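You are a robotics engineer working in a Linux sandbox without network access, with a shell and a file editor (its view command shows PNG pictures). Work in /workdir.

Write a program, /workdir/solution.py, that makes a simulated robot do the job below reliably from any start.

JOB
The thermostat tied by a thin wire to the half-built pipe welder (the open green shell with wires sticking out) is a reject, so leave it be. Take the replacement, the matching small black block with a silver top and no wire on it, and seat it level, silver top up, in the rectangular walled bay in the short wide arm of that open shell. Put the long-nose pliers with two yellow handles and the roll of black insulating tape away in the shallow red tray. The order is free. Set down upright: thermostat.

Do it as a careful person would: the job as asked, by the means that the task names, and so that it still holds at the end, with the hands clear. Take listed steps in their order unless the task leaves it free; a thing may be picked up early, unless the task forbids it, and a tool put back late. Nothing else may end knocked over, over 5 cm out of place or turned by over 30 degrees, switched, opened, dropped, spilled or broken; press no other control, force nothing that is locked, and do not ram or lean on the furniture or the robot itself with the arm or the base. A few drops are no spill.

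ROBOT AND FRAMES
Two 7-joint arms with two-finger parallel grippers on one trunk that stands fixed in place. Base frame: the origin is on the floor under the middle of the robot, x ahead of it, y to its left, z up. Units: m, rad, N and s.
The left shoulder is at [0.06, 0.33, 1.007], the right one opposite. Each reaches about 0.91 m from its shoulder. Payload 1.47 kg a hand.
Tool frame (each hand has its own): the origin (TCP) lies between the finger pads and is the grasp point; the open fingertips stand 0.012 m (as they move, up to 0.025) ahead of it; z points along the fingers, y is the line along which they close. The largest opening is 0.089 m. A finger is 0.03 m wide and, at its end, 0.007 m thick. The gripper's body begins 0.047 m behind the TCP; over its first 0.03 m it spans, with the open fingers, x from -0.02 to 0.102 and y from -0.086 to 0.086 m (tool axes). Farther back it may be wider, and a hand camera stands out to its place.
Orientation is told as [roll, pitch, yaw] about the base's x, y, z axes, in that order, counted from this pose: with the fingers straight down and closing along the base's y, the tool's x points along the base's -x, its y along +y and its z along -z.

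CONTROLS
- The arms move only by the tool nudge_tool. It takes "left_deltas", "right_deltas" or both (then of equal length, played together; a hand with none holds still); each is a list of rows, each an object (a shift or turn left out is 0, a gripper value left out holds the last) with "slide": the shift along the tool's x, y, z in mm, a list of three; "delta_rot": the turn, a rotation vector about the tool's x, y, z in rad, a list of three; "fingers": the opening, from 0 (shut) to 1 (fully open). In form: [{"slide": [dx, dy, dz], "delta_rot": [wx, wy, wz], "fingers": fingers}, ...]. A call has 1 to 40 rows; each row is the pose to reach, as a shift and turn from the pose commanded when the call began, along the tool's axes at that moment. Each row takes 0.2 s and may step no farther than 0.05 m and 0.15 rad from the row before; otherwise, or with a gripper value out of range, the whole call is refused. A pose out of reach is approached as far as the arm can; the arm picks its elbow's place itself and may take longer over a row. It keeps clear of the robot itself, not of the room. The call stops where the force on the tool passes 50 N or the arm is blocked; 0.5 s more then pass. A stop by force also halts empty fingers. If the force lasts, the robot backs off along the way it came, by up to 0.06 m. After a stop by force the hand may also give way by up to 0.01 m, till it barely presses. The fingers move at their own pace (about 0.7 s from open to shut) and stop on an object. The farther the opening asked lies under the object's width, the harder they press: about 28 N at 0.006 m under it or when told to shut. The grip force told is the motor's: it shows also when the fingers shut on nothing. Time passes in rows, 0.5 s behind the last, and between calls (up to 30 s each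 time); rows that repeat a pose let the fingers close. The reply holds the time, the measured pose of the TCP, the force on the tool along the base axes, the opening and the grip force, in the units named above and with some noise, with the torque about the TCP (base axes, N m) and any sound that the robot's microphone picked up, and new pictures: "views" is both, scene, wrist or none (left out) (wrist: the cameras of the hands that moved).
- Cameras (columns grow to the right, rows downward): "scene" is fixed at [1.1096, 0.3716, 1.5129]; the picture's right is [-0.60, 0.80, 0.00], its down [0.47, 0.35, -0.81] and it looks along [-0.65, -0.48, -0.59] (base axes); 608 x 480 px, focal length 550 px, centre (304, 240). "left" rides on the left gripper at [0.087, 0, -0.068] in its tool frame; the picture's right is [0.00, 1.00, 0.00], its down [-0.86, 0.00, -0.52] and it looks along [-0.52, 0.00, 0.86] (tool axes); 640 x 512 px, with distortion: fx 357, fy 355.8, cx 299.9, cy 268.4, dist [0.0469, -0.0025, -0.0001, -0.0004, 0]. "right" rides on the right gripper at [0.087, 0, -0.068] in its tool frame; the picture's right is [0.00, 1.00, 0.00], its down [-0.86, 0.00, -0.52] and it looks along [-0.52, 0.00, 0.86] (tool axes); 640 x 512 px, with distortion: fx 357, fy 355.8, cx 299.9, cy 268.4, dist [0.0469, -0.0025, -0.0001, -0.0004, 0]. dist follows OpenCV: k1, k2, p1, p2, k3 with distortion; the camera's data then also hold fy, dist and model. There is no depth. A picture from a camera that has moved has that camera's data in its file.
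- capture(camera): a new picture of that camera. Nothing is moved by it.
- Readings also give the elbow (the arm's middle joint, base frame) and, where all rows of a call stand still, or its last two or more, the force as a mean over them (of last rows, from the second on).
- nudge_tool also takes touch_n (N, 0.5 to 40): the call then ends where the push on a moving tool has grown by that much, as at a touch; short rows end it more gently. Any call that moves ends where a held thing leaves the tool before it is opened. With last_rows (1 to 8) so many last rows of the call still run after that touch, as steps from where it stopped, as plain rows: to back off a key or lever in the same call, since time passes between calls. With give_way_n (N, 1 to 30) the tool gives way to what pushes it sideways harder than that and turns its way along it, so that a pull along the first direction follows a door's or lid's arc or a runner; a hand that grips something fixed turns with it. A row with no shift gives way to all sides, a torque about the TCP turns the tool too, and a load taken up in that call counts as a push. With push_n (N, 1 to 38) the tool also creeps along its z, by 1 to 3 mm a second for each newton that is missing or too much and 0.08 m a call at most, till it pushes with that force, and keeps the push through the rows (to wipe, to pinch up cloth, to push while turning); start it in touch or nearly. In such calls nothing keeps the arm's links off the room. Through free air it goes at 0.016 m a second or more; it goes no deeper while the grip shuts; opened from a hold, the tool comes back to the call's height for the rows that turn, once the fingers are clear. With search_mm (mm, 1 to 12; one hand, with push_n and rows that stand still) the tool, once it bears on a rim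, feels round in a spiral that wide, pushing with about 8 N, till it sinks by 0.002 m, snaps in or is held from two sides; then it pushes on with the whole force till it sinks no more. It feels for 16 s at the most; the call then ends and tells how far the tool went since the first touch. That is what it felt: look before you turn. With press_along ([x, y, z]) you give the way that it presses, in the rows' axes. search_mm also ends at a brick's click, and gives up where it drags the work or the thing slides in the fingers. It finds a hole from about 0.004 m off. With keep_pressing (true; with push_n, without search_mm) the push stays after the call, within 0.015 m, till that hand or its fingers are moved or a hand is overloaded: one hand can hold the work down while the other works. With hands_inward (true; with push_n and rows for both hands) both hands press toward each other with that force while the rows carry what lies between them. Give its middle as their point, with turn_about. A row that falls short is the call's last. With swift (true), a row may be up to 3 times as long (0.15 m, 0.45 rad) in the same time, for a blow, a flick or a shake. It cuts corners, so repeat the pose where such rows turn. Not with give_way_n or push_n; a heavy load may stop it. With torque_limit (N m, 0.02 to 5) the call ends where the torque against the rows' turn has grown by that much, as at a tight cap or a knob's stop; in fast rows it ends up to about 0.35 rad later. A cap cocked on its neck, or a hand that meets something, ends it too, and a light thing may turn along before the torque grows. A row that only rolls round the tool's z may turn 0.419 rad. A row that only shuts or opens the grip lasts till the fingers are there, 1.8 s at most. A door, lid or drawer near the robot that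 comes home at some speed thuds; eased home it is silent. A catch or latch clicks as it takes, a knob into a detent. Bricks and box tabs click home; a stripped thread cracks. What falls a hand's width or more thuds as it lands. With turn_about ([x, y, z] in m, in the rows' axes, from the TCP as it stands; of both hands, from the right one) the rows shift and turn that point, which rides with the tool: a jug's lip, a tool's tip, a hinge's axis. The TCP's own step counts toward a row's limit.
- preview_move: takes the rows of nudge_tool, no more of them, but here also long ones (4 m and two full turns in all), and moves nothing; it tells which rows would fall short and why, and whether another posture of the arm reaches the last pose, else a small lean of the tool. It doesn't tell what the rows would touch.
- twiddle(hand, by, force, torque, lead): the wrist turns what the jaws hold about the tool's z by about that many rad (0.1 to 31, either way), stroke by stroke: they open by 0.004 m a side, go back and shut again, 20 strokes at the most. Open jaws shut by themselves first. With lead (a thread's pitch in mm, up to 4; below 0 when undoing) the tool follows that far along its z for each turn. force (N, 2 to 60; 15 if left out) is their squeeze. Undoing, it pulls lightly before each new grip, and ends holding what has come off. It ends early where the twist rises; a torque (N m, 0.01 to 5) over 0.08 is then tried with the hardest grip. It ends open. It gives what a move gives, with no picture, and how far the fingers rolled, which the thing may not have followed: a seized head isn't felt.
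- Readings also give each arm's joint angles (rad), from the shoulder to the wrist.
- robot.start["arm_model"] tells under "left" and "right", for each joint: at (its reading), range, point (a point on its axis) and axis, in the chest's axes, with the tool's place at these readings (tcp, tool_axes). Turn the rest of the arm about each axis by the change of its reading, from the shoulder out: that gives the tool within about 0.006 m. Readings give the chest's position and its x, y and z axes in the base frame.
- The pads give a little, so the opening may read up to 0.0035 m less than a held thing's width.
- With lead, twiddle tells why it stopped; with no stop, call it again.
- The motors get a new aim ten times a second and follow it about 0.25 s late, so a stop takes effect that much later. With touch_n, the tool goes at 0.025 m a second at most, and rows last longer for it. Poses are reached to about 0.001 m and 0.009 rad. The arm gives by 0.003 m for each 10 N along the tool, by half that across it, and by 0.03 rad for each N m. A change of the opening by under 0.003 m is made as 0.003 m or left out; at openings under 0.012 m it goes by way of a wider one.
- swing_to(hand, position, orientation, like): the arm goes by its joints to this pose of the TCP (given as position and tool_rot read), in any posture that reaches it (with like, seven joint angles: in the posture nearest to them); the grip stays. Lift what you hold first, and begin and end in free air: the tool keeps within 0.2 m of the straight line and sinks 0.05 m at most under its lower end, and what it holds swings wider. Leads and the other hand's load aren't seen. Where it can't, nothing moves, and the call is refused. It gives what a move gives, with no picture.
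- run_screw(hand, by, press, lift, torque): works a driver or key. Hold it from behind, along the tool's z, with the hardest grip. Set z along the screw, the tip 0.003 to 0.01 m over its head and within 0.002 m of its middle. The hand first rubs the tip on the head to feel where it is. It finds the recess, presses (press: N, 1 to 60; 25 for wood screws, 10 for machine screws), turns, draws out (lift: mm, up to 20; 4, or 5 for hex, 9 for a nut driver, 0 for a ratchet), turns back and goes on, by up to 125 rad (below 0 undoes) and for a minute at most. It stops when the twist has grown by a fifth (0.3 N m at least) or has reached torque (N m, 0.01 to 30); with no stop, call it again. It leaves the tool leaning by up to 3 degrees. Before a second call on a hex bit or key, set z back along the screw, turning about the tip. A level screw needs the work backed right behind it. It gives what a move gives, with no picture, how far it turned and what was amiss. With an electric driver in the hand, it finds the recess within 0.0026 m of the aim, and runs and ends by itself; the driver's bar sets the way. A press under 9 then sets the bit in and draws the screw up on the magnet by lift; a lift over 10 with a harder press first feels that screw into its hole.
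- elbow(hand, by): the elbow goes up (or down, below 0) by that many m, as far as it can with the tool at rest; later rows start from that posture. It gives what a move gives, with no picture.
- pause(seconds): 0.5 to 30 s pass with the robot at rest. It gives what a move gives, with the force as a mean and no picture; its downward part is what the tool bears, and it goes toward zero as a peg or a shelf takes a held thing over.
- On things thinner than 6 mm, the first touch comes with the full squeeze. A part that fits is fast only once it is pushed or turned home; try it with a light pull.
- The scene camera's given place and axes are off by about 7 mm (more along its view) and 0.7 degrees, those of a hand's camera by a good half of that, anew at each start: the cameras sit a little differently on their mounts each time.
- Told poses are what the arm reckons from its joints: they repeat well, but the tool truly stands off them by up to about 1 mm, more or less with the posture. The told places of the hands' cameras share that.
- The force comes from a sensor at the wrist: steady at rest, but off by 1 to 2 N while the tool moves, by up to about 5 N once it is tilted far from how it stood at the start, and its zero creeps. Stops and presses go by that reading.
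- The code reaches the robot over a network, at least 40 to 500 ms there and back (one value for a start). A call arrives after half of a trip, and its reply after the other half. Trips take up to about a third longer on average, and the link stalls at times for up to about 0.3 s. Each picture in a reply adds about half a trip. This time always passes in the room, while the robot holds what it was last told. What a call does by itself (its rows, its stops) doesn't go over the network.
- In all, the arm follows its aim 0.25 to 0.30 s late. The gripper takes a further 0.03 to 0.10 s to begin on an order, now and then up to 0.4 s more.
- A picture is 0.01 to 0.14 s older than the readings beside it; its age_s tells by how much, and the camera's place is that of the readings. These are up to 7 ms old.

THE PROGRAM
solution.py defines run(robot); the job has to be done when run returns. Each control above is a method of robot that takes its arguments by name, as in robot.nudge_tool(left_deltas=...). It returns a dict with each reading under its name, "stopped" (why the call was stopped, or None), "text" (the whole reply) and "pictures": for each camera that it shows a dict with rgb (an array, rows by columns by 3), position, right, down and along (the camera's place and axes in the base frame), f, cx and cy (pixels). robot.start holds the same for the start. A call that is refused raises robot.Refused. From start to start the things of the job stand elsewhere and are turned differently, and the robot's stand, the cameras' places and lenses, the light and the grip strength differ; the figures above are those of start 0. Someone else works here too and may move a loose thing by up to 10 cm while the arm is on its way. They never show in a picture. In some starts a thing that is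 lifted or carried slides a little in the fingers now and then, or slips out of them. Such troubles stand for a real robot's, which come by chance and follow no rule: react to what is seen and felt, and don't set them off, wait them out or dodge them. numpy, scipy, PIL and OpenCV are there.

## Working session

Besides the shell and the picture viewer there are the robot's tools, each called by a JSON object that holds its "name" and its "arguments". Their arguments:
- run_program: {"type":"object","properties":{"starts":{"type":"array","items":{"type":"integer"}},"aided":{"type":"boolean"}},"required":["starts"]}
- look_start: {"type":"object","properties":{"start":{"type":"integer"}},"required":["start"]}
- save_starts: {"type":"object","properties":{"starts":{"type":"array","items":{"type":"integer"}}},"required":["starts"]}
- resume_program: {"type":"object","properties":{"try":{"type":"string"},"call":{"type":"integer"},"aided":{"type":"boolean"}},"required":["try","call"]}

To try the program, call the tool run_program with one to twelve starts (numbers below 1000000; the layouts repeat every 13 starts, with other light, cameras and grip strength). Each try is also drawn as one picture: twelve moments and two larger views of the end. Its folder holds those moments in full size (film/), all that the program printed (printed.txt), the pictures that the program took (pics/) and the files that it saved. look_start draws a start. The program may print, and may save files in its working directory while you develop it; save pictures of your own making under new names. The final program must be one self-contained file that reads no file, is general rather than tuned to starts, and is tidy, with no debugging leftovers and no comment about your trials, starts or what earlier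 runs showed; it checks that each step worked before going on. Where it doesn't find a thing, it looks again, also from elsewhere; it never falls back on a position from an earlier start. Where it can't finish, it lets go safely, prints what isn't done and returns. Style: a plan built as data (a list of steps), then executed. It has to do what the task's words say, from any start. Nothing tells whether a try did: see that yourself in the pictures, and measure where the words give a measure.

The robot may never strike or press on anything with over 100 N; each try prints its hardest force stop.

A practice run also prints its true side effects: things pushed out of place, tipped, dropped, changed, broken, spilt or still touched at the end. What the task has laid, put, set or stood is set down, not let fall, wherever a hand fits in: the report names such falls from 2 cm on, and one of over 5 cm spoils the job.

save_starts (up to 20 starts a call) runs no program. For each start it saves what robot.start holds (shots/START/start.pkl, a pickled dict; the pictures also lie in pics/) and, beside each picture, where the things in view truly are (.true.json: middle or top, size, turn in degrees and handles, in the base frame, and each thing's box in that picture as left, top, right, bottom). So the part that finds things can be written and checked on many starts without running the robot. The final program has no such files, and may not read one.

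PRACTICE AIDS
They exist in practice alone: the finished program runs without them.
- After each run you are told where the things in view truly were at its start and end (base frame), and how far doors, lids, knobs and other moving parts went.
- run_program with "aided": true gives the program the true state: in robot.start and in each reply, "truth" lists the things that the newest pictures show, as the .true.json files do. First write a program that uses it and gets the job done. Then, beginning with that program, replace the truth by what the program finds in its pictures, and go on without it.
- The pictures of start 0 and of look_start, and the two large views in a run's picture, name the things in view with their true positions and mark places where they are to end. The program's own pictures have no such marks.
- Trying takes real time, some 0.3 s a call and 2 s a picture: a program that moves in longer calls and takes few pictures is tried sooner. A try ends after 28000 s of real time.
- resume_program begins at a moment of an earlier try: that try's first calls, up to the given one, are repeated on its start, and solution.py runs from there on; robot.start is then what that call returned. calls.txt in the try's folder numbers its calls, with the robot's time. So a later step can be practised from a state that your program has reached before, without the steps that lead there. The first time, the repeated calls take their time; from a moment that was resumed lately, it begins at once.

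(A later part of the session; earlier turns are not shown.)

```bash
cd /workdir; ls; ls src tools; wc -l src/*.py; cat build.sh; cat src/10_geometry.py src/20_views.py
```

```text
__pycache__
build.sh
pics
runs
shots
solution.py
src
src_v1
src_v2
src_v3
start0
tools
view
src:
10_geometry.py
20_views.py
30_things.py
35_tumbled.py
40_calibration.py
50_hand.py
60_planning.py
70_job.py

tools:
a1.py
a2.py
a3.py
a4.py
a5.py
a6.py
a7.py
bay.py
brief.py
calib.py
cam.py
d2.py
d3.py
d4.py
d5.py
dev.py
drops.py
e2.py
exp1.py
exp2.py
exp3.py
exp4.py
exp5.py
exp6.py
exp7.py
exp8.py
exp9.py
fing.py
h1.py
h2.py
h3.py
k1.py
lay.py
lg.sh
meas0.py
mont.py
motion.py
p1.py
p2.py
sh.py
sub.py
summ.py
t1.py
t2.py
t3.py
t4.py
t5.py
t6.py
t7.py
t8.py
tail.py
tr.py
v1.py
v2.py
v3.py
v4.py
v5.py
v6.py
w1.py
w2.py
wire.py
x.py
y.py
   96 src/10_geometry.py
  212 src/20_views.py
  285 src/30_things.py
  108 src/35_tumbled.py
   27 src/40_calibration.py
  143 src/50_hand.py
  348 src/60_planning.py
  360 src/70_job.py
 1579 total
#!/bin/sh
cd /workdir
if [ "$1" = final ]; then cat src/*.py > solution.py; else cat src/*.py tools/tail.py > solution.py; fi
python -m py_compile solution.py && wc -l solution.py
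"""Seat the spare thermostat in the pipe welder's bay; put pliers and tape in the red tray.

Things are found by matching their shapes in the hand cameras' pictures. Grasps and places
are chosen by checking the gripper's shape and the arm's reach against what was seen.
Lengths are in m and angles in rad; a pose is a 4 x 4 matrix in the base frame.
"""
from dataclasses import dataclass
from itertools import product

import cv2
import numpy as np
from scipy.spatial.transform import Rotation

MM = 0.001
BENCH = 0.800                               # height of the bench top
UP = np.array([0.0, 0.0, 1.0])


class Trouble(Exception):
    """A step did not work; the text says why."""


# ---------------------------------------------------------------- poses

def turn(vector):
    return Rotation.from_rotvec(vector).as_matrix()


def pose(position=(0, 0, 0), rotation=None):
    matrix = np.tile(np.eye(4), (*np.shape(position)[:-1], 1, 1))
    matrix[..., :3, 3] = position
    if rotation is not None:
        matrix[..., :3, :3] = rotation
    return matrix


def flat_pose(x, y, z, yaw):
    return pose((x, y, z), turn(yaw * UP))


def shifted(matrix, shift):
    return pose(matrix[:3, 3] + shift, matrix[:3, :3])


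def moved(matrix, points):
    return np.asarray(points) @ matrix[:3, :3].T + matrix[:3, 3]


def placed(poses, points):
    """The points as they lie at each of the poses."""
    return points @ np.swapaxes(poses[..., :3, :3], -1, -2) + poses[..., None, :3, 3]


def inverse(matrix):
    return np.linalg.inv(matrix)


def nudged(matrix, change):
    """A pose shifted and turned about its own origin, along its own axes."""
    return matrix @ pose(change[..., :3], turn(change[..., 3:]))


def difference(start, end):
    """The shift and turn that nudge one pose into the other."""
    offset = inverse(start) @ end
    return np.r_[offset[:3, 3], Rotation.from_matrix(offset[:3, :3]).as_rotvec()]


def heading(matrix):
    return np.arctan2(matrix[1, 0], matrix[0, 0])


def tilt(matrix):
    return np.arccos(np.clip(matrix[2, 2], -1, 1))


def on_bench(matrix):
    return flat_pose(*matrix[:2, 3], BENCH, heading(matrix))


def apart(a, b):
    """Distance between two poses as seen from above."""
    return np.linalg.norm(a[:2, 3] - b[:2, 3])


def wrapped(angle, period=2 * np.pi):
    return (angle + period / 2) % period - period / 2


def unit(vectors):
    return vectors / (np.linalg.norm(vectors, axis=-1, keepdims=True) + 1e-12)


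def bearing(angle):
    return np.array([np.cos(angle), np.sin(angle), 0.0])


# ---------------------------------------------------------------- pictures

FULL_OPENING = 0.0888
CAMERA_DIP = np.radians(31.2)
CAMERA_ON_TOOL = pose((0.087, 0, -0.068), np.array([
    [0, -np.cos(CAMERA_DIP), -np.sin(CAMERA_DIP)],
    [1, 0, 0],
    [0, -np.sin(CAMERA_DIP), np.cos(CAMERA_DIP)]]))


def fingertip(opening):
    """How far the fingertips stand ahead of the TCP; they ride on swinging links."""
    return np.sqrt(0.055 ** 2 - (opening / 2 - 0.009) ** 2) - 0.030


def sample(image, pixels):
    """A picture's values at a two-dimensional array of pixels."""
    pixels = np.nan_to_num(pixels).clip(-1e4, 1e4).astype(np.float32)
    return cv2.remap(image, pixels[..., 0], pixels[..., 1], cv2.INTER_LINEAR,
                     borderMode=cv2.BORDER_REPLICATE)


def blur(image, sigma):
    return cv2.GaussianBlur(image, (0, 0), sigma)


def ramp(values, zero, one):
    return np.clip((values - zero) / (one - zero), 0, 1)


class View:
    """A hand camera's picture, taken with the tool at `tool`; `mount` is the camera's pose on the tool."""

    def __init__(self, picture, tool, mount=CAMERA_ON_TOOL, opening=None, bench_rgb=None):
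        self.rgb = picture["rgb"].astype(np.float32)
        self.focal = np.array([picture["f"], picture.get("fy", picture["f"])])
        self.centre = np.array([picture["cx"], picture["cy"]])
        self.radial = np.array(picture.get("dist", (0, 0)))[:2]
        self.tool, self.camera = tool, tool @ mount
        self.eye = self.camera[:3, 3]
        self.clear = np.zeros(self.rgb.shape[:2], np.float32)
        self.clear[3:-3, 3:-3] = 1
        if opening is not None:
            self.hide_fingers(opening)
        self.bench_rgb = self.commonest_colour() if bench_rgb is None else bench_rgb
        self.colours = {}

    def commonest_colour(self):
        """The bench's colour: the median of the dull pixels over the work area."""
        points = np.mgrid[0.6:0.95:0.005, -0.45:0.3:0.005, BENCH:BENCH:1j].reshape(3, -1).T
        colours = sample(self.rgb, self.pixels(points)[None])[0] + 8
        dull = self.shows(points) & (colours.max(axis=1) < 1.7 * colours.min(axis=1))
        return np.median(colours[dull] if dull.any() else colours, axis=0)

    def hide_fingers(self, opening):
        tip, half = fingertip(opening), opening / 2
        for side in (1, -1):
            corners = [(x, side * (half + y), tip + z) for x in (-0.016, 0.016) for y, z in
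                       ((0, 0), (0.008, 0), (0.014, -0.008), (0.024, -0.05), (-0.004, -0.06))]
            self.hide(moved(self.tool, corners))

    def hide(self, points):
        """Leave out the part of the picture that lies behind these points."""
        cv2.fillConvexPoly(self.clear, cv2.convexHull(self.pixels(points).astype(np.int32)), 0)

    def pixels(self, points):
        local = (np.asarray(points) - self.eye) @ self.camera[:3, :3]
        ray = local[..., :2] / np.maximum(local[..., 2:], 1e-3)
        square = np.minimum(np.sum(ray * ray, axis=-1, keepdims=True), 4.0)
        return self.centre + self.focal * ray * (1 + square * (self.radial[0] + square * self.radial[1]))

    def shows(self, points):
        return sample(self.clear, self.pixels(points).reshape(1, -1, 2))[0] > 0.99

    def scale(self, point):
        """Pixels per mm at a point."""
        return self.focal[0] * MM / max((point - self.eye) @ self.camera[:3, 2], 0.03)

    def channel(self, name):
        """A mix of the picture's colours in which one material stands out bright."""
        red, green, blue = cv2.split(self.rgb)
        return {"grey": lambda: (red + green + blue) / 3,
                "steel": lambda: 2 * blue - np.maximum(red, green),
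                "green": lambda: green - 0.5 * np.maximum(red, blue),
                "yellow": lambda: np.minimum(red, green) - blue,
                "red": lambda: 200 * (red - green) / (red + green + 30)}[name]()

    def colour(self, name):
        """How much each pixel looks like a material, from 0 to 1; "not ..." gives the rest."""
        if name.startswith("not "):
            return 1 - self.colour(name[4:])
        if name not in self.colours:
            red, green, blue = cv2.split(np.log((blur(self.rgb, 0.7) + 8) / self.bench_rgb))
            rosy, cool, light = red - green, blue - (red + green) / 2, (red + green + blue) / 3
            self.colours[name] = {
                "red": lambda: ramp(rosy, 0.25, 0.45) * ramp(blue - green, -0.4, -0.2),
                "yellow": lambda: ramp(cool, -0.3, -0.55) * ramp(np.abs(rosy), 0.45, 0.3),
                "green": lambda: ramp(rosy, -0.4, -0.7) * ramp(blue - green, -0.25, -0.45),
                "steel": lambda: ramp(cool, 0.04, 0.11) * ramp(light, -0.6, -0.3) * ramp(np.abs(rosy), 0.4, 0.25),
                "black": lambda: ramp(cool, 0.04, 0.12) * ramp(light, 0.5, 0.25),
                "dark": lambda: ramp(light, -0.6, -1.0),
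                "vivid": lambda: ramp(np.abs(rosy), 0.45, 0.75),
                "card": lambda: ramp(light, -0.25, 0.05) * ramp(np.abs(cool + 0.07), 0.2, 0.12),
                "bench": lambda: ramp(np.abs(cool + 0.1), 0.26, 0.18) * ramp(np.abs(light + 0.1), 0.6, 0.4)
                * ramp(np.abs(rosy), 0.35, 0.2)}[name]()
        return self.colours[name]


# ---------------------------------------------------------------- fitting outlines to a picture

RISE, FALL, STEP, RIDGE = range(4)          # what the picture does across a line, going outward


def line(start, end, outward, kind, spacing=1.5):
    """Samples along a straight edge given in mm: rows of point, tangent, outward, kind."""
    start, end = np.array(start, float), np.array(end, float)
    count = max(2, int(np.linalg.norm(end - start) / spacing) + 1)
    rest = np.r_[unit(end - start), outward, kind]
    return np.c_[np.linspace(start, end, count) * MM, np.tile(rest, (count, 1))]


def circle(x, y, z, radius, kind, count=16):
    angles = np.linspace(0, 2 * np.pi, count, endpoint=False)
    outward = np.c_[np.cos(angles), np.sin(angles), np.zeros(count)]
    return np.c_[(radius * outward + (x, y, z)) * MM, np.cross(UP, outward), outward, np.full(count, kind)]


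def project_outline(view, outline, where):
    """Pixels of an outline's samples, with unit tangents and outward normals."""
    points = outline[:, :3]
    pixels = view.pixels(moved(where, points))
    tangent = unit(view.pixels(moved(where, points + 1e-4 * outline[:, 3:6])) - pixels)
    outward = view.pixels(moved(where, points + 1e-4 * outline[:, 6:9])) - pixels
    normal = tangent[:, ::-1] * (1, -1)
    return pixels, tangent, normal * np.sign(np.sum(normal * outward, axis=1, keepdims=True))


def edge_response(image, pixels, tangent, normal, kinds, reach, ridge):
    """How well each sample's kind of edge shows at each offset along its normal."""
    pad = int(round(2 * max(ridge, 1.0)))
    steps = np.arange(-2 * reach - pad, 2 * reach + pad + 1) / 2
    across = pixels[:, None] + steps[:, None] * normal[:, None]
    profile = sum(sample(image, across + k * tangent[:, None]) for k in (-1.2, 0, 1.2)) / 3
    middle = np.arange(pad, len(steps) - pad)
    rise = profile[:, middle + 2] - profile[:, middle - 2]
    sides = profile[:, middle + pad], profile[:, middle - pad]
    crest = profile[:, middle] - 0.5 * (sides[0] + sides[1]) - 0.15 * np.abs(sides[0] - sides[1])
    response = np.choose(kinds[:, None], [rise, -rise, np.abs(rise), crest])
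    return steps[middle], response


def find_edges(image, pixels, tangent, normal, kinds, reach, ridge):
    """Offset (px) of the best edge near each sample, and its strength."""
    steps, response = edge_response(image, pixels, tangent, normal, kinds, reach, ridge)
    best = np.argmax(response * np.exp(-0.5 * (steps / reach) ** 2), axis=1)
    rows, inner = np.arange(len(best)), best.clip(1, len(steps) - 2)
    before, peak, after = (response[rows, inner + k] for k in (-1, 0, 1))
    fraction = np.clip(0.5 * (before - after) / np.minimum(before - 2 * peak + after, -1e-6), -1, 1)
    return steps[inner] + 0.5 * fraction, np.where(best == inner, peak, 0)


def fit_outline(shots, start, prior, spread, reaches, contrast, ridge=2.0, least=0.7):
    """Move an outline from `start` onto the edges in `shots`: triples of view, image and outline.

    `spread` says how far each of the six coordinates may stray from `prior`. Gives the pose
    and the support: the share of the visible outline that lies on an edge of that contrast.
    No less than the share `least` of the outline counts as visible.
    """
    def misses(x):
        where = nudged(prior, x * spread)
        return np.concatenate([np.sum((view.pixels(moved(where, points)) - targets) * normal, axis=1)
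                               for view, points, targets, normal in matches])

    spread = np.array(spread, float)
    change = difference(prior, start) / spread
    for reach in reaches:
        matches, trust, count = [], [], 0
        for view, image, outline in shots:
            pixels, tangent, normal = project_outline(view, outline, nudged(prior, change * spread))
            offsets, strength = find_edges(image, pixels, tangent, normal, outline[:, 9].astype(int), reach, ridge)
            visible = sample(view.clear, pixels[None])[0] > 0.99
            used = visible & (strength > contrast)
            matches.append((view, outline[used, :3], (pixels + offsets[:, None] * normal)[used], normal[used]))
            trust = np.r_[trust, np.minimum(strength[used] / (3 * contrast), 1)]
            count += max(visible.sum(), least * len(outline))
        for _ in range(5):
            miss = misses(change)
            slope = np.array([(misses(change + 0.01 * axis) - miss) / 0.01 for axis in np.eye(6)])
            weighted = slope * trust / (1 + (miss / max(0.6, reach / 3)) ** 2)
            change = change - np.linalg.solve(weighted @ slope.T + np.eye(6), weighted @ miss + change)
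    return nudged(prior, change * spread), np.sum(ramp(misses(change) ** 2, 4, 0.1)) / count


def ranked(shots, poses, contrast, width):
    """The poses, first those at which the outline shows best; `width` is that of its edges."""
    scores = 0
    for view, image, outline in shots:
        inward, middle, outward = (view.pixels(placed(poses, outline[:, :3] + across * outline[:, 6:9]))
                                   for across in (-width, 0, width))
        inner, outer = sample(image, inward), sample(image, outward)
        crest = sample(image, middle) - np.maximum(outer, inner)
        response = np.choose(outline[:, 9].astype(int), [outer - inner, inner - outer, np.abs(outer - inner), crest])
        scores = scores + np.sum(np.tanh(response / contrast) * sample(view.clear, middle), axis=1)
    return poses[np.argsort(-scores)]


def poses_around(where, spans, step, turns=((0, 0, 0),)):
    """A pose shifted over a grid along its own axes, with each of the turns."""
    ticks = [np.arange(-round(span / step), round(span / step) + 1) * step for span in spans]
    shifts = np.stack(np.meshgrid(*ticks), axis=-1).reshape(-1, 3)
    return nudged(where, np.hstack([np.tile(shifts, (len(turns), 1)), np.repeat(turns, len(shifts), axis=0)]))
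```

```bash
cd /workdir; cat src/30_things.py
```

```text
# ---------------------------------------------------------------- the things (sizes in mm)

def box_outline(eye, half_x, half_y, low, top, corner, spacing):
    """The silhouette of a box from `eye`: the lower edge of the sides that face it."""
    edges = []
    for outward, depth, span in (((1, 0), half_x, half_y), ((0, 1), half_y, half_x)):
        for normal in (np.array(outward), -np.array(outward)):
            along = normal[::-1] * (span - corner)
            height = low if normal @ eye[:2] > depth else top
            edges.append(line((*(normal * depth - along), height), (*(normal * depth + along), height),
                              (*normal, 0), FALL, spacing))
    return np.vstack(edges)


def block(from_x, to_x, from_y, to_y):
    return [(from_x, from_y), (to_x, from_y), (to_x, to_y), (from_x, to_y), (from_x, from_y)]


def rectangle(half_x, half_y):
    return block(-half_x, half_x, -half_y, half_y)


def arc(radius, start=0.0, end=2 * np.pi):
    return [radius * bearing(angle)[:2] for angle in np.linspace(start, end, 25)]


def mirrored(points):
    return [(x, -y) for x, y in points]


def flat(polyline, height=0):
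    """A polyline in mm as points in m."""
    return np.c_[polyline, np.full(len(polyline), height)] * MM


def spaced(polyline, count):
    """Evenly spaced points along a polyline."""
    way = np.r_[0, np.cumsum(np.linalg.norm(np.diff(polyline, axis=0), axis=1))]
    stops = (np.arange(count) + 0.5) / count * way[-1]
    return np.array([np.interp(stops, way, column) for column in np.transpose(polyline)]).T


def thermostat_outline(eye):
    return np.vstack([box_outline(eye, 14.4, 11.3, 14.5, 17, 1.0, 1.2), circle(0, 0, 30, 2.4, STEP, 12)])


HELD_THERMOSTAT = np.vstack([
    line((14.3, -10, 16.8), (14.3, 10, 16.8), (1, 0, 0), RIDGE, 0.8), line((13, -9, 0), (13, 9, 0), (1, 0, 0), STEP),
    *[line((13, side * 10.8, 2), (13, side * 10.8, 11), (0, side, 0), STEP) for side in (1, -1)],
    circle(0, 0, 30.7, 2.8, STEP, 20)])


def shell_outline(_):
    """Rims, ribs and bosses of the open shell; the origin lies under the middle of the bay."""
    along_x = [line((start, y, 21.8), (end, y, 21.8), (0, 1, 0), RIDGE)
               for start, end, y in ((-38, 3, 20.05), (-38, 7, -20.05))]
    along_y = [line((x, start, z), (x, end, z), (1, 0, 0), RIDGE) for x, start, end, z in (
        (-42.1, -10, 10, 21.8), (54.7, -17, -5, 21.8), (12.2, -30, -60, 21.5), (44, -30, -60, 21.5),
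        (13.7, -8, 12, 10.4), (-13.7, -8, 12, 10.4))]
    bosses = [circle(x, y, 21.3, 2.3, RIDGE, 10) for x, y in ((-36.2, 14.4), (-37.1, -14.5), (49.6, 0.1))]
    return np.vstack(along_x + along_y + bosses)


HEATER = block(3, 60, 23, 125)              # the shell's wrapped heating plate, black and silver like a thermostat
HANDLE = [(-28, 9.3), (-40, 12.5), (-50, 14.2), (-60, 15.3), (-70, 15.7), (-80, 15.6), (-90, 15), (-102, 13.5)]
PLIERS_SIDE = [(-108, 13), (-100, 18), (-90, 21.5), (-70, 23.5), (-50, 20.5), (-30, 14), (-22, 14), (-20, 9.5),
               (-3, 8.7), (20, 6), (60, 1.5)]
PLIERS_EDGE = PLIERS_SIDE + mirrored(PLIERS_SIDE)[::-1]


def pliers_outline(_, squeeze=0.0):
    """The yellow of the handles, each turned inward by `squeeze`; the origin lies under the pivot."""
    outer = [(-40, 16.6, 9.5), (-60, 18.7, 9.5), (-72, 19, 9.5), (-82, 18.5, 9.5), (-92, 17, 9), (-106, 13.5, 7)]
    inner = [(-29, 5.6, 7), (-40, 9, 7), (-50, 11.2, 7), (-62, 12.4, 7), (-72, 12.4, 7), (-82, 11.5, 7)]
    edges = np.vstack([line(a, b, (0, outward, 0), FALL, 3.5)[:-1]
                       for path, outward in ((outer, 1), (inner, -1)) for a, b in zip(path, path[1:])]
                      + [line((-21.3, 5, 9), (-21.3, 11, 9), (1, 0, 0), FALL, 1.0),
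                         line((-28, 13, 6), (-35, 16.2, 6), (0, 1, 0), FALL, 2.0)])
    edges[:, :9] = (edges[:, :9].reshape(-1, 3) @ turn(squeeze * UP).T).reshape(-1, 9)
    return np.vstack([edges, edges * ([1, -1, 1] * 3 + [1])])


def tape_outline(_):
    return circle(0, 0, 19, 19, RIDGE, 48)


def tray_outline(eye):
    return box_outline(eye, 65.8, 85.9, 1, 29, 8, 4.0)


@dataclass(eq=False)
class Kind:
    """How a thing looks, and what room it takes."""
    name: str
    period: float           # turn after which it looks the same; 0 for a round thing
    patches: list           # (colour, polyline) that make up its top view
    level: float            # height of that top view
    cell: float             # and its grain
    slack: tuple            # how far a match of the top view may be off: mm, rad
    outline: object         # eye -> edges for the fine fit
    channel: str            # in which channel those edges show
    contrast: float         # how strongly at least
    blend: float            # and over what width
    loose: tuple            # how far it may stand off the bench: m, rad
    solids: list            # (polygon, height)
    held: object = None     # its edges as they show between the fingers


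THERMOSTAT = Kind(
    name="thermostat", period=np.pi, level=17, cell=2.0, slack=(5, 1.5),
    patches=[("steel", rectangle(11, 8)), ("not steel", rectangle(20, 17)[:3]), ("not steel", rectangle(20, 17)[2:])],
    outline=thermostat_outline, channel="steel", contrast=8, blend=1.5, loose=(0.0005, 0.005),
    solids=[(rectangle(16.5, 11.3), 17), (arc(5), 30)], held=HELD_THERMOSTAT)
SHELL = Kind(
    name="shell", period=2 * np.pi, level=20, cell=4.0, slack=(16, 0.15),
    patches=[("green", [(-5, -14), (-36, -14), (-36, 26), (-5, 26)]), ("green", [(20, -30), (22, -135)]),
             ("green", [(38, -30), (36, -135)]), ("not green", [(-38, -33), (0, -33), (2, -130)]),
             ("not green", [(68, 20), (68, -33), (56, -130)]), ("not green", [(-54, -18), (-54, 25)]),
             ("not green", [(15, 42), (50, 42)])],
    outline=shell_outline, channel="green", contrast=4, blend=1.8, loose=(0.0005, 0.003),
    solids=[(block(-43, 11, -21, -19.3), 22), (block(-43, 5, 19.3, 38), 22), (block(-43, -41, -21, 21), 22),
            (block(11, 45, -150, -19.3), 26), (block(36, 57, -20, 20), 26), (HEATER, 42)])
PLIERS = Kind(
    name="pliers", period=2 * np.pi, level=8, cell=2.5, slack=(10, 0.06),
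    patches=[("yellow", HANDLE), ("yellow", mirrored(HANDLE)), ("not yellow", [(-45, 0), (-105, 0)]),
             ("not yellow", [(-15, 8), (10, 8), (10, -8), (-15, -8)]), ("steel", [(0, 0), (35, 0)])],
    outline=pliers_outline, channel="yellow", contrast=15, blend=3.0, loose=(0.0005, 0.008),
    solids=[(PLIERS_EDGE, 11)], held=pliers_outline(None, 0.122) + 0.002 * np.eye(10)[0])
TAPE = Kind(
    name="tape", period=0.0, level=19, cell=1.5, slack=(4, 0.0),
    patches=[(colour, arc(radius, k * np.pi / 2, (k + 1) * np.pi / 2))
             for k in range(4) for colour, radius in (("card", 19), ("black", 26))],
    outline=tape_outline, channel="grey", contrast=15, blend=3.0, loose=(0.001, 0.05),
    solids=[(arc(31), 19)], held=tape_outline(None))
TRAY = Kind(
    name="tray", period=np.pi, level=30, cell=4.0, slack=(10, 0.12),
    patches=[(colour, rectangle(65 + grow, 85 + grow)[k:k + 2])
             for k in range(4) for colour, grow in (("red", -8), ("not red", 14))],
    outline=tray_outline, channel="red", contrast=12, blend=4.0, loose=(0.004, 0.04),
    solids=[(wall, 30) for side in (1, -1)
            for wall in (block(62 * side, 65 * side, -85, 85), block(-65, 65, 82 * side, 85 * side))])


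# ---------------------------------------------------------------- finding things in a picture

class Grid:
    """A square raster over the bench."""

    def __init__(self, centre, half, cell):
        self.cell, self.count = cell, 2 * int(np.ceil(half / cell)) + 1
        self.corner = np.asarray(centre[:2]) - cell * (self.count // 2)

    def blank(self):
        return np.zeros((self.count, self.count), np.float32)

    def points(self, height):
        x, y = np.meshgrid(*(self.corner[:, None] + self.cell * np.arange(self.count)))
        return np.stack([x, y, np.full(x.shape, height)], axis=-1)

    def cells(self, points):
        return (points[..., :2] - self.corner) / self.cell

    def drawn(self, corners):
        """A polygon as a mask."""
        return cv2.fillPoly(self.blank(), [np.round(16 * self.cells(corners)).astype(np.int32)], 1, shift=4)


@dataclass(eq=False)
class Sighting:
    pose: np.ndarray
    likeness: float         # how well the colours match, 0 to 1
    support: float          # share of the outline that lies on edges

    @property
    def quality(self):
        return self.likeness * self.support


def likely_places(view, kind, centre, radius, count):
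    """The best matches of a thing's top view within `radius`: pairs of pose and likeness."""
    patches = [(colour, spaced(polyline, 10) / kind.cell) for colour, polyline in kind.patches]
    rim = int(max(np.linalg.norm(spots, axis=1).max() for _, spots in patches)) + 1
    grid = Grid(centre, radius + rim * kind.cell * MM, kind.cell * MM)
    points = grid.points(BENCH + kind.level * MM)
    pixels, size = view.pixels(points), grid.count - 2 * rim
    clear = sample(view.clear, pixels)
    maps = {colour: blur(clear * sample(view.colour(colour), pixels) + (1 - clear) * (0.7 if "not" in colour else 0.3), 0.5)
            for colour, _ in patches}
    yaws = np.linspace(0, kind.period, max(1, round(kind.period * rim / 2.5)), endpoint=False)
    scores = np.ones((len(yaws), size, size), np.float32)
    for score, yaw in zip(scores, yaws):
        for colour, spots in patches:
            offsets = np.round(spots @ turn(yaw * UP)[:2, :2].T).astype(int) + rim
            score *= sum(maps[colour][y:y + size, x:x + size] for x, y in offsets) / len(offsets)
    points = points[rim:-rim, rim:-rim]
    best = scores.max(axis=0) ** (1 / len(patches)) * (np.linalg.norm(points[..., :2] - centre[:2], axis=-1) <= radius)
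    places = []
    while len(places) < count and best.max() > max([0.45] + [likeness - 0.2 for _, likeness in places]):
        row, column = np.unravel_index(best.argmax(), best.shape)
        places.append((flat_pose(*points[row, column, :2], BENCH, yaws[scores[:, row, column].argmax()]), best[row, column]))
        cv2.circle(best, (int(column), int(row)), round(0.025 / grid.cell), 0, -1)
    return places


def shots_of(views, kind, where, origin=(0, 0, 0)):
    """For each view: the channel in which a thing shows, and its outline from there, counted from `origin`."""
    return [(view, view.channel(kind.channel), counted_from(kind.outline(moved(inverse(where), view.eye) / MM), origin))
            for view in views]


def counted_from(outline, origin):
    return outline - np.r_[origin, np.zeros(7)]


def rough_fits(shots, kind, poses):
    coarse = [(view, blur(image, 1.0), outline[::2]) for view, image, outline in shots]
    return ranked(coarse, poses, 3 * kind.contrast, kind.blend * MM)


def fine_fit(shots, kind, start, prior, spread, least=0.7):
    width = kind.blend * shots[0][0].scale(start[:3, 3])
    reaches = np.round(np.geomspace(max(3, width), 2, 3)).astype(int)
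    return fit_outline(shots, start, prior, spread, reaches, kind.contrast, max(1.5, width), least)


def fit_thing(view, kind, start, slack=None, least=0.7):
    """Fit a thing's outline near a pose in which it would rest; gives its pose and the support."""
    shots = shots_of([view], kind, start)
    (shift, swing), step = slack or kind.slack, min(kind.blend, 2.5) * 0.8 * MM
    count = int(np.ceil(swing * np.linalg.norm(shots[0][2][:, :2], axis=1).max() / step)) if kind.period else 0
    turns = np.outer(np.arange(-count, count + 1) * swing / max(count, 1), UP)
    start = rough_fits(shots, kind, poses_around(start, (shift * MM, shift * MM, 0), step, turns))[0]
    height, lean = kind.loose
    spread = (0.01, 0.01, height, lean, lean, 0.2 if kind.period else 1e-4)
    return fine_fit(shots_of([view], kind, start), kind, start, start, spread, least)


def fit_aslant(views, kind, level):
    """Fit a thing that may rest on something, at any slant; `level` is its pose as the first view suggests it."""
    middle = kind.outline(UP)[:, :3].mean(axis=0)
    centre, shots = level @ pose(middle), shots_of(views, kind, level, middle)
    ray = views[0].eye - centre[:3, 3]
    heights = np.array([shifted(centre, height * ray / ray[2]) for height in np.arange(-0.02, 0.04, 0.002)])
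    spread = np.array([0.003, 0.003, 0.003, 0.25, 0.25, 0.2 if kind.period else 1e-4])
    fits = []
    for slant in product(np.linspace(-0.6, 0.6, 9), np.linspace(-0.6, 0.6, 9), [0]):
        if np.linalg.norm(slant) < 0.63:
            start = rough_fits(shots, kind, heights @ pose(rotation=turn(slant)))[0]
            fits.append(fine_fit(shots_of(views, kind, start @ pose(-middle), middle), kind, start, start, spread))
    where, support = max(fits, key=lambda fit: fit[1] - 0.1 * tilt(fit[0]))
    return where @ pose(-middle), support


def fit_held(view, kind, expected, pads):
    """Fit a thing in the fingers, which may have slid down and turned about `pads` (in its own frame)."""
    shots, prior = [(view, view.channel(kind.channel), counted_from(kind.held, pads))], expected @ pose(pads)
    turns = np.outer(np.arange(-0.6, 0.61, 0.05), (0, 1, 0))
    slid = rough_fits(shots, kind, poses_around(prior @ pose(-0.01 * UP), (0, 0, 0.012), MM, turns))[0]
    fits = [fine_fit(shots, kind, start, prior, (0.0003, 0.0007, 0.005, 0.005, pitch, 0.05))
            for start, pitch in ((prior, 0.03), (slid, 0.15))]
    where, support = fits[1] if fits[1][1] > fits[0][1] + 0.1 else fits[0]
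    return where @ pose(-pads), support


def sightings(view, kind, centre, radius, count, settled):
    """Everything like that thing within `radius` of `centre`, the best first."""
    found = []
    for start, likeness in likely_places(view, kind, np.asarray(centre), radius, count):
        where, support = fit_thing(view, kind, settled(start))
        found.append(Sighting(where, likeness, support))
    return sorted(found, key=lambda sighting: -sighting.quality)


def wire_strength(view, where):
    """How brightly the best thin line shows that leads away from a thermostat."""
    grey = np.log(view.channel("grey") + 8)
    ridges = blur(cv2.morphologyEx(grey, cv2.MORPH_TOPHAT, np.ones((5, 5), np.uint8)), 0.6)
    rays = np.array([bearing(angle) for angle in np.linspace(0, 2 * np.pi, 360, endpoint=False)])
    points = np.arange(0.022, 0.04, 0.0005)[:, None, None] * rays + 0.016 * UP
    best = np.full(len(rays), np.inf)
    for ring in sample(ridges, view.pixels(moved(where, points))):
        best = np.minimum(np.max([np.roll(best, step) for step in (-1, 0, 1)], axis=0), ring)
    return best.max()
```

```bash
cd /workdir; cat src/35_tumbled.py src/40_calibration.py src/50_hand.py
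```

```text
# ---------------------------------------------------------------- finding a thing that has tumbled

def loft(colour, rings):
    """Patches of a surface through rings of points (mm): the colour, their middles and their areas as vectors."""
    rings = np.array(rings) * MM
    first, second, third, fourth = rings[:-1, :-1], rings[:-1, 1:], rings[1:, 1:], rings[1:, :-1]
    return (colour, (first + second + third + fourth).reshape(-1, 3) / 4,
            np.cross(third - first, fourth - second).reshape(-1, 3) / 2)


def stack(colour, edge, *levels):
    """An upright surface with a given edge, scaled and lifted by each of the levels."""
    return loft(colour, [np.c_[scale * np.array(edge), np.full(len(edge), height)] for scale, height in levels])


def rod(colour, sections, start, end, count):
    """A part of the surface of a rod along x, from its sections: x, y, half width, half height."""
    angles = np.linspace(start, end, count + 1)
    return loft(colour, [np.c_[np.full(count + 1, x), y + wide * np.cos(angles), 4.5 + high * np.sin(angles)]
                         for x, y, wide, high in spaced(sections, 18)])


BLOCK_EDGE = np.linspace(rectangle(13, 10.8)[:-1], rectangle(13, 10.8)[1:], 7, axis=1).reshape(-1, 2)
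HANDLE_SECTIONS = np.array([(-110, 13, 0.5, 0.5), (-100, 14.8, 3, 3), (-90, 16.3, 4.8, 4.6), (-72, 18, 5.5, 5),
                            (-60, 17.3, 5.3, 5), (-48, 15.3, 4.8, 4.6), (-30, 9.8, 4.5, 4.5), (-19, 8.5, 5, 5)])
SKINS = {
    THERMOSTAT: [stack("black", BLOCK_EDGE, *[(scale, 0) for scale in (0, 0.4, 0.7)],
                       *[(1, height) for height in np.linspace(0, 13.5, 5)]),
                 stack("steel", BLOCK_EDGE * (1.11, 1.05), (1, 13.5), (1, 17)),
                 stack("mirror", BLOCK_EDGE * (1.11, 1.05), (1, 17), (0.6, 17), (0.2, 17)),
                 stack("edge", BLOCK_EDGE, (0.85, -2), (1.15, 2)),
                 stack("edge", BLOCK_EDGE * (1.11, 1.05), (1.15, 15), (0.85, 19)),
                 *[stack("edge", np.array([(15, 8.8), (11, 12.8)])[::x * y] * (x, y), *[(1, z) for z in (0, 4.5, 9, 13.5)])
                   for x, y in product((1, -1), repeat=2)],
                 stack("steel", arc(2.9)[::3], (1, 17), (1, 22), (1, 27), (1, 31), (0, 31))],
    TAPE: [stack("black", arc(1), (20.5, 0), (24, 0), (28, 0), (31, 0), (31, 4), (31, 9.5), (31, 15), (31, 19),
                 (28, 19), (24, 19), (20.5, 19)),
           stack("card", arc(1), (17.5, 0), (20.5, 0)), stack("card", arc(1), (20.5, 19), (17.5, 19)),
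           stack("edge", arc(1), (29, -2), (33, 2)), stack("edge", arc(1), (33, 17), (29, 21))],
    PLIERS: [rod(colour, HANDLE_SECTIONS * (1, side, 1, 1), start + turned, end + turned, count)
             for side, turned in ((1, 0), (-1, np.pi))
             for colour, start, end, count in (("yellow", 1.1, 2 * np.pi - 1.1, 5), ("black", -1.1, 1.1, 3))]
    + [rod("metal", [(-22, 0, 9.5, 4), (-3, 0, 8.7, 4.5), (20, 0, 6, 3.5), (62, 0, 1.5, 1.2)], 0, 2 * np.pi, 6)]}


def skin_points(kind):
    return np.vstack([middles for _, middles, _ in SKINS[kind]])


def evidence(view, colour, width):
    """How far each pixel speaks for (1) or against (-1) a surface of that colour that is narrower than `width`."""
    dull, backdrop = view.colour("not vivid"), np.maximum(view.colour("bench"), view.colour("vivid"))
    if colour == "edge":
        slopes = np.hypot(*np.gradient(np.log(blur(view.rgb, 1.0) + 15), axis=(0, 1))).max(axis=-1)
        return (2 * ramp(slopes, 0.015, 0.05) - 1) * dull * view.clear
    match = dull * {
        "black": lambda: np.maximum(view.colour("black") * (1 - 0.4 * view.colour("steel")), 0.5 * view.colour("dark")),
        "metal": lambda: 0.5 * (1 - backdrop),
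        "mirror": lambda: 0.3 + 0.4 * view.colour("steel")}.get(colour, lambda: view.colour(colour))()
    match = match * ramp(cv2.blur(match, (width, width)), 0.8, 0.4)
    return (match - backdrop * (1 - match)) * view.clear


def skin_match(views, maps, kind, poses):
    """For each pose, the evidence summed over what the views would show of the thing; and how much that is."""
    total, shown = 0, 0
    for view, images in zip(views, maps):
        eyes = placed(inverse(poses), view.eye[None])[:, 0]
        distances = np.linalg.norm(eyes, axis=1, keepdims=True)
        for colour, middles, areas in SKINS[kind]:
            seen = np.maximum(eyes @ areas.T - np.sum(middles * areas, axis=1), 0) / distances
            total = total + np.sum(seen * sample(images[colour], view.pixels(placed(poses, middles))), axis=1)
            shown = shown + seen.sum(axis=1)
    return total, shown


def fit_tumbled(views, kind, grid, chance):
    """Find a thing in any attitude by its colours in several views; gives its pose and how well they match.

    `chance` says for each cell of the grid how likely the thing is to lie there. Many poses are
    drawn; the better ones are varied at random, by less and less.
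    """
    random, points, spots = np.random.default_rng(0), skin_points(kind), grid.points(BENCH + 0.015)
    middle = pose(points.mean(axis=0))
    points = points - middle[:3, 3]
    levers = np.sqrt(np.sum(points.var(axis=0)) - points.var(axis=0))
    width = int(2 * np.ptp(points, axis=0).max() / MM * views[0].scale(spots.mean(axis=(0, 1))))
    sharp = [{colour: evidence(view, colour, width) for colour, _, _ in SKINS[kind]} for view in views]
    signs = np.min([sample(images[SKINS[kind][0][0]], view.pixels(spots)) for view, images in zip(views, sharp)], axis=0)
    odds = (chance * blur(signs.clip(0), 0.6 * levers.max() / grid.cell) ** 3 + 1e-12).ravel()
    poses = pose(random.choice(spots.reshape(-1, 3), 4000, p=odds / odds.sum()),
                 Rotation.random(4000, random_state=0).as_matrix())[None]
    for step, count in zip(np.geomspace(0.006, 0.0003, 16), np.geomspace(60, 2, 16).astype(int)):
        maps = [{colour: blur(image, max(0.7, 500 * step)) for colour, image in images.items()} for images in sharp]
        lowest = poses[..., 2, 3] + np.min(poses[..., 2, :3] @ points.T, axis=-1)
        poses[..., 2, 3] += lowest.clip(BENCH - 0.001, BENCH + 0.03) - lowest
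        totals = skin_match(views, maps, kind, poses.reshape(-1, 4, 4) @ inverse(middle))[0].reshape(poses.shape[:2])
        totals *= sample(chance, grid.cells(poses[..., :3, 3]))
        best = poses[totals.argmax(axis=0), np.arange(poses.shape[1])][np.argsort(-totals.max(axis=0))[:count]]
        changes = random.normal(size=(1000 // count, count, 6)) * step * np.r_[1, 1, 1, 1 / levers]
        changes[0] = 0
        poses = best @ pose(changes[..., :3], turn(changes[..., 3:].reshape(-1, 3)).reshape(-1, count, 3, 3))
    upside_down = kind is not THERMOSTAT and best[0, 2, 2] < 0      # tape and pliers look the same either way up
    where = best[0] @ pose(rotation=turn((np.pi * upside_down, 0, 0))) @ inverse(middle)
    total, shown = skin_match(views, sharp, kind, where[None])
    return where, total[0] / shown[0]


# ---------------------------------------------------------------- where a hand camera really sits

def finger_outline(opening):
    """The edges of both dark fingers as their own camera sees them, in the tool frame."""
    tip, half, edges = fingertip(opening) / MM, opening / 2 / MM, []
    for side in (1, -1):
        for start, end, outward, spacing in (
                ((16.0, 3, -3.0), (16.0, 5.5, -3.0), (0, 0, 1), 0.35),
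                ((10, 0, -2.45), (-10, 0, -2.45), (0, -1, 0), 1.5),
                ((-14, 0, -6), (-14, 0, -28), (0, -1, 0), 1.5),
                ((16.6, 6.8, -3), (16.6, 6.8, -11), (0, 1, 0), 1.0),
                ((8.6, 13.8, -13), (8.6, 13.8, -30), (0, 1, 0), 1.5),
                ((8.6, 9, -9.8), (8.6, 10.5, -9.8), (0, 0, 1), 0.35)):
            ends = (np.array([start, end]) + (0, half, tip)) * (1, side, 1)
            edges.append(line(*ends, np.multiply(outward, (1, side, 1)), RISE, spacing))
    return np.vstack(edges)


def camera_mount(picture, opening):
    """The camera's pose on the tool, found from the fingers in its picture; and the fit's support."""
    view, outline = View(picture, np.eye(4), bench_rgb=np.ones(3)), finger_outline(opening)
    image = view.channel("grey")
    start = ranked([(view, blur(image, 1.5), outline)], poses_around(view.tool, (0.009,) * 3, 0.0012), 15, 0.0006)[0]
    seeming, support = fit_outline([(view, image, outline)], start, view.tool, [0.007] * 3 + [0.008] * 3, (6, 4, 3, 2), 6)
    return inverse(seeming) @ CAMERA_ON_TOOL, support


# ---------------------------------------------------------------- moving a hand

FINGERS_DOWN = np.diag([1.0, -1.0, -1.0])
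WRIST_BACK, WRIST_OFFSET, LONGEST_STRETCH = 0.247, 0.076, 0.638
SAFE_HEIGHT = BENCH + 0.10                  # an empty hand travels with its TCP this high or higher
SIGHT = np.array([-np.sin(0.3), 0, np.cos(0.3)])        # a ray of the hand camera well clear of the fingers


def tool_rotation(facing, lean=0.0):
    """Fingers down with the camera on the `facing` side, then swung toward that side by `lean`."""
    return turn(facing * UP) @ FINGERS_DOWN @ turn((0, lean, 0))


def facing_and_lean(rotation):
    """Splits a tool's turn into the side its camera is on and a tilt about a level axis."""
    axis = np.cross(-UP, rotation[:, 2])
    lean = unit(axis) * np.arctan2(np.linalg.norm(axis), -rotation[2, 2])
    return heading(turn(-lean) @ rotation), lean


class Hand:
    def __init__(self, robot, side):
        self.robot, self.side, self.sign = robot, side, 1 if side == "left" else -1
        self.shoulder = np.array([0.06, 0.33 * self.sign, 1.007])
        self.rest = pose((0.40, 0.45 * self.sign, 1.08), tool_rotation(0.0))
        self.mount, self.mount_support, self.bench_rgb = CAMERA_ON_TOOL, 0.0, None
        self.read(robot.start)
        self.aim = self.tool

    def read(self, reply):
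        rotation = Rotation.from_euler("xyz", reply[f"{self.side}_tool_rot"]).as_matrix() @ np.diag([-1, 1, -1])
        self.tool = pose(reply[f"{self.side}_position"], rotation)
        self.opening = reply[f"{self.side}_gripper_width"]
        self.holding = reply[f"{self.side}_gripper_force"] > 5 and self.opening > 0.003
        self.roll = self.sign * reply[f"{self.side}_joint angles"][6]
        self.reply = reply

    def nudge(self, rows, **options):
        try:
            self.read(self.robot.nudge_tool(**{f"{self.side}_deltas": rows}, **options))
        except self.robot.Refused as refusal:
            raise Trouble(f"the {self.side} arm refused: {refusal}") from refusal

    def azimuth(self, point):
        return np.arctan2(point[1] - self.shoulder[1], point[0] - self.shoulder[0])

    def strain(self, tools):
        """The cost of reaching these tool poses: infinite past the arm's length or the wrist's stop."""
        back = np.einsum("...ji,...j->...i", tools[..., :3, :3], self.shoulder - tools[..., :3, 3])
        stretch = np.hypot(back[..., 2] + WRIST_BACK, np.hypot(back[..., 0], back[..., 1]) - WRIST_OFFSET)
        roll = np.abs(np.arctan2(back[..., 1], -back[..., 0]))
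        cost = 2 * ramp(stretch, 0.60, LONGEST_STRETCH) + 0.1 * roll ** 2
        return np.where((stretch < LONGEST_STRETCH) & (roll < 2.35), cost, np.inf)

    def between(self, start, goal, shares, roll=0.0):
        """Poses on the way from start to goal, turning the way round that the wrist allows."""
        ends = []
        for tool, near in ((start, roll), (goal, 0.0)):
            facing, lean = facing_and_lean(tool[:3, :3])
            middle = self.azimuth(tool[:3, 3]) + near
            ends.append(np.r_[tool[:3, 3], middle + wrapped(facing - middle), lean])
        return np.array([pose(point[:3], turn(point[4:]) @ tool_rotation(point[3]))
                         for point in ends[0] + np.outer(shares, ends[1] - ends[0])])

    def rows(self, start, goal, pace, roll):
        """Poses of evenly spaced rows, at most `pace` apart and turning no faster than fits that."""
        step = difference(*self.between(start, goal, (0, 0.01), roll))
        count = int(100 * max(np.linalg.norm(step[:3]) / pace, np.linalg.norm(step[3:]) / min(0.13, 0.02 + 4 * pace))) + 1
        return list(self.between(start, goal, np.arange(1, count + 1) / count, roll))

    def move(self, *goals, pace=0.04, opening=None, touch=None, picture=False):
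        """Go through the goals in straight lines. With `touch` (N), gives whether it met something."""
        path = self.rows(self.aim, goals[0], pace, self.roll)
        for start, goal in zip(goals, goals[1:]):
            path += self.rows(start, goal, pace, 0.0)
        path += path[-1:] if picture else []
        while path:
            part, path = path[:40], path[40:]
            steps = [difference(self.aim, tool) for tool in part]
            rows = [{"slide": (step[:3] / MM).tolist(), "delta_rot": step[3:].tolist()} for step in steps]
            if opening is not None:
                rows[0]["fingers"] = min(opening / FULL_OPENING, 1.0)
            options = {"touch_n": touch} if touch else {}
            if picture and not path:
                options["views"] = "wrist"
            self.nudge(rows, **options)
            miss, stopped = difference(part[-1], self.tool), self.reply["stopped"]
            self.aim = self.tool
            if stopped and touch and "force" in stopped:
                return True
            if stopped or np.linalg.norm(miss[:3]) > 0.006:
                raise Trouble(f"the {self.side} arm {stopped or 'did not get there'}")
            self.aim = nudged(part[-1], 0.35 * miss)        # readings scatter around the pose commanded
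        return False

    def grip(self, opening):
        self.nudge([{"fingers": min(opening / FULL_OPENING, 1.0)}])
        if self.reply["stopped"]:
            self.aim = self.tool

    def rise(self):
        """Take the hand straight up from among the things."""
        if self.aim[2, 3] < SAFE_HEIGHT - 0.02:
            self.move(shifted(self.aim, (SAFE_HEIGHT - 0.015 - self.aim[2, 3]) * UP), pace=0.015)

    def travel(self, goal, **options):
        """Take the empty hand up, across and down to a pose."""
        self.rise()
        drop = min(SAFE_HEIGHT, self.aim[2, 3]) - goal[2, 3]
        self.move(*([shifted(goal, drop * UP)] if drop > 0 else []), goal, **options)

    def park(self):
        if apart(self.aim, self.rest) > 0.02:
            self.travel(self.rest)

    def view(self, fingers=False):
        """What the hand's camera shows now, with or without the part where the fingers are."""
        picture = self.reply["pictures"].get(self.side) or self.robot.capture(camera=self.side)["pictures"][self.side]
        view = View(picture, self.tool, self.mount, None if fingers else self.opening, self.bench_rgb)
        self.bench_rgb = view.bench_rgb
        return view

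    def look(self, target, distance, lean=0.28):
        """Look at a point from about that far, as nearly and as steeply from above as the arm allows."""
        facing = self.azimuth(target)
        for short, farther, more in product(np.arange(0, 1, 0.1), (0, 0.08, 0.2), np.arange(0, 0.6, 0.06)):
            rotation, aim = tool_rotation(facing, lean + more), target - short * bearing(facing)
            tool = pose(aim - rotation @ (CAMERA_ON_TOOL[:3, 3] + (distance + farther) * SIGHT), rotation)
            if self.strain(tool) < 1.0:
                break
        self.travel(tool, opening=0.036, picture=True)
        if self.mount_support < 0.75:
            mount, support = camera_mount(self.reply["pictures"][self.side], self.opening)
            if support > max(0.55, self.mount_support):
                self.mount, self.mount_support = mount, support
        return self.view()

    def look_aside(self, shift):
        """Look again after a shift to that side or the opposite one, whichever is nearer to the shoulder."""
        self.move(shifted(self.aim, np.copysign(1, shift @ (self.shoulder - self.aim[:3, 3])) * shift), picture=True)
        return self.view()
```

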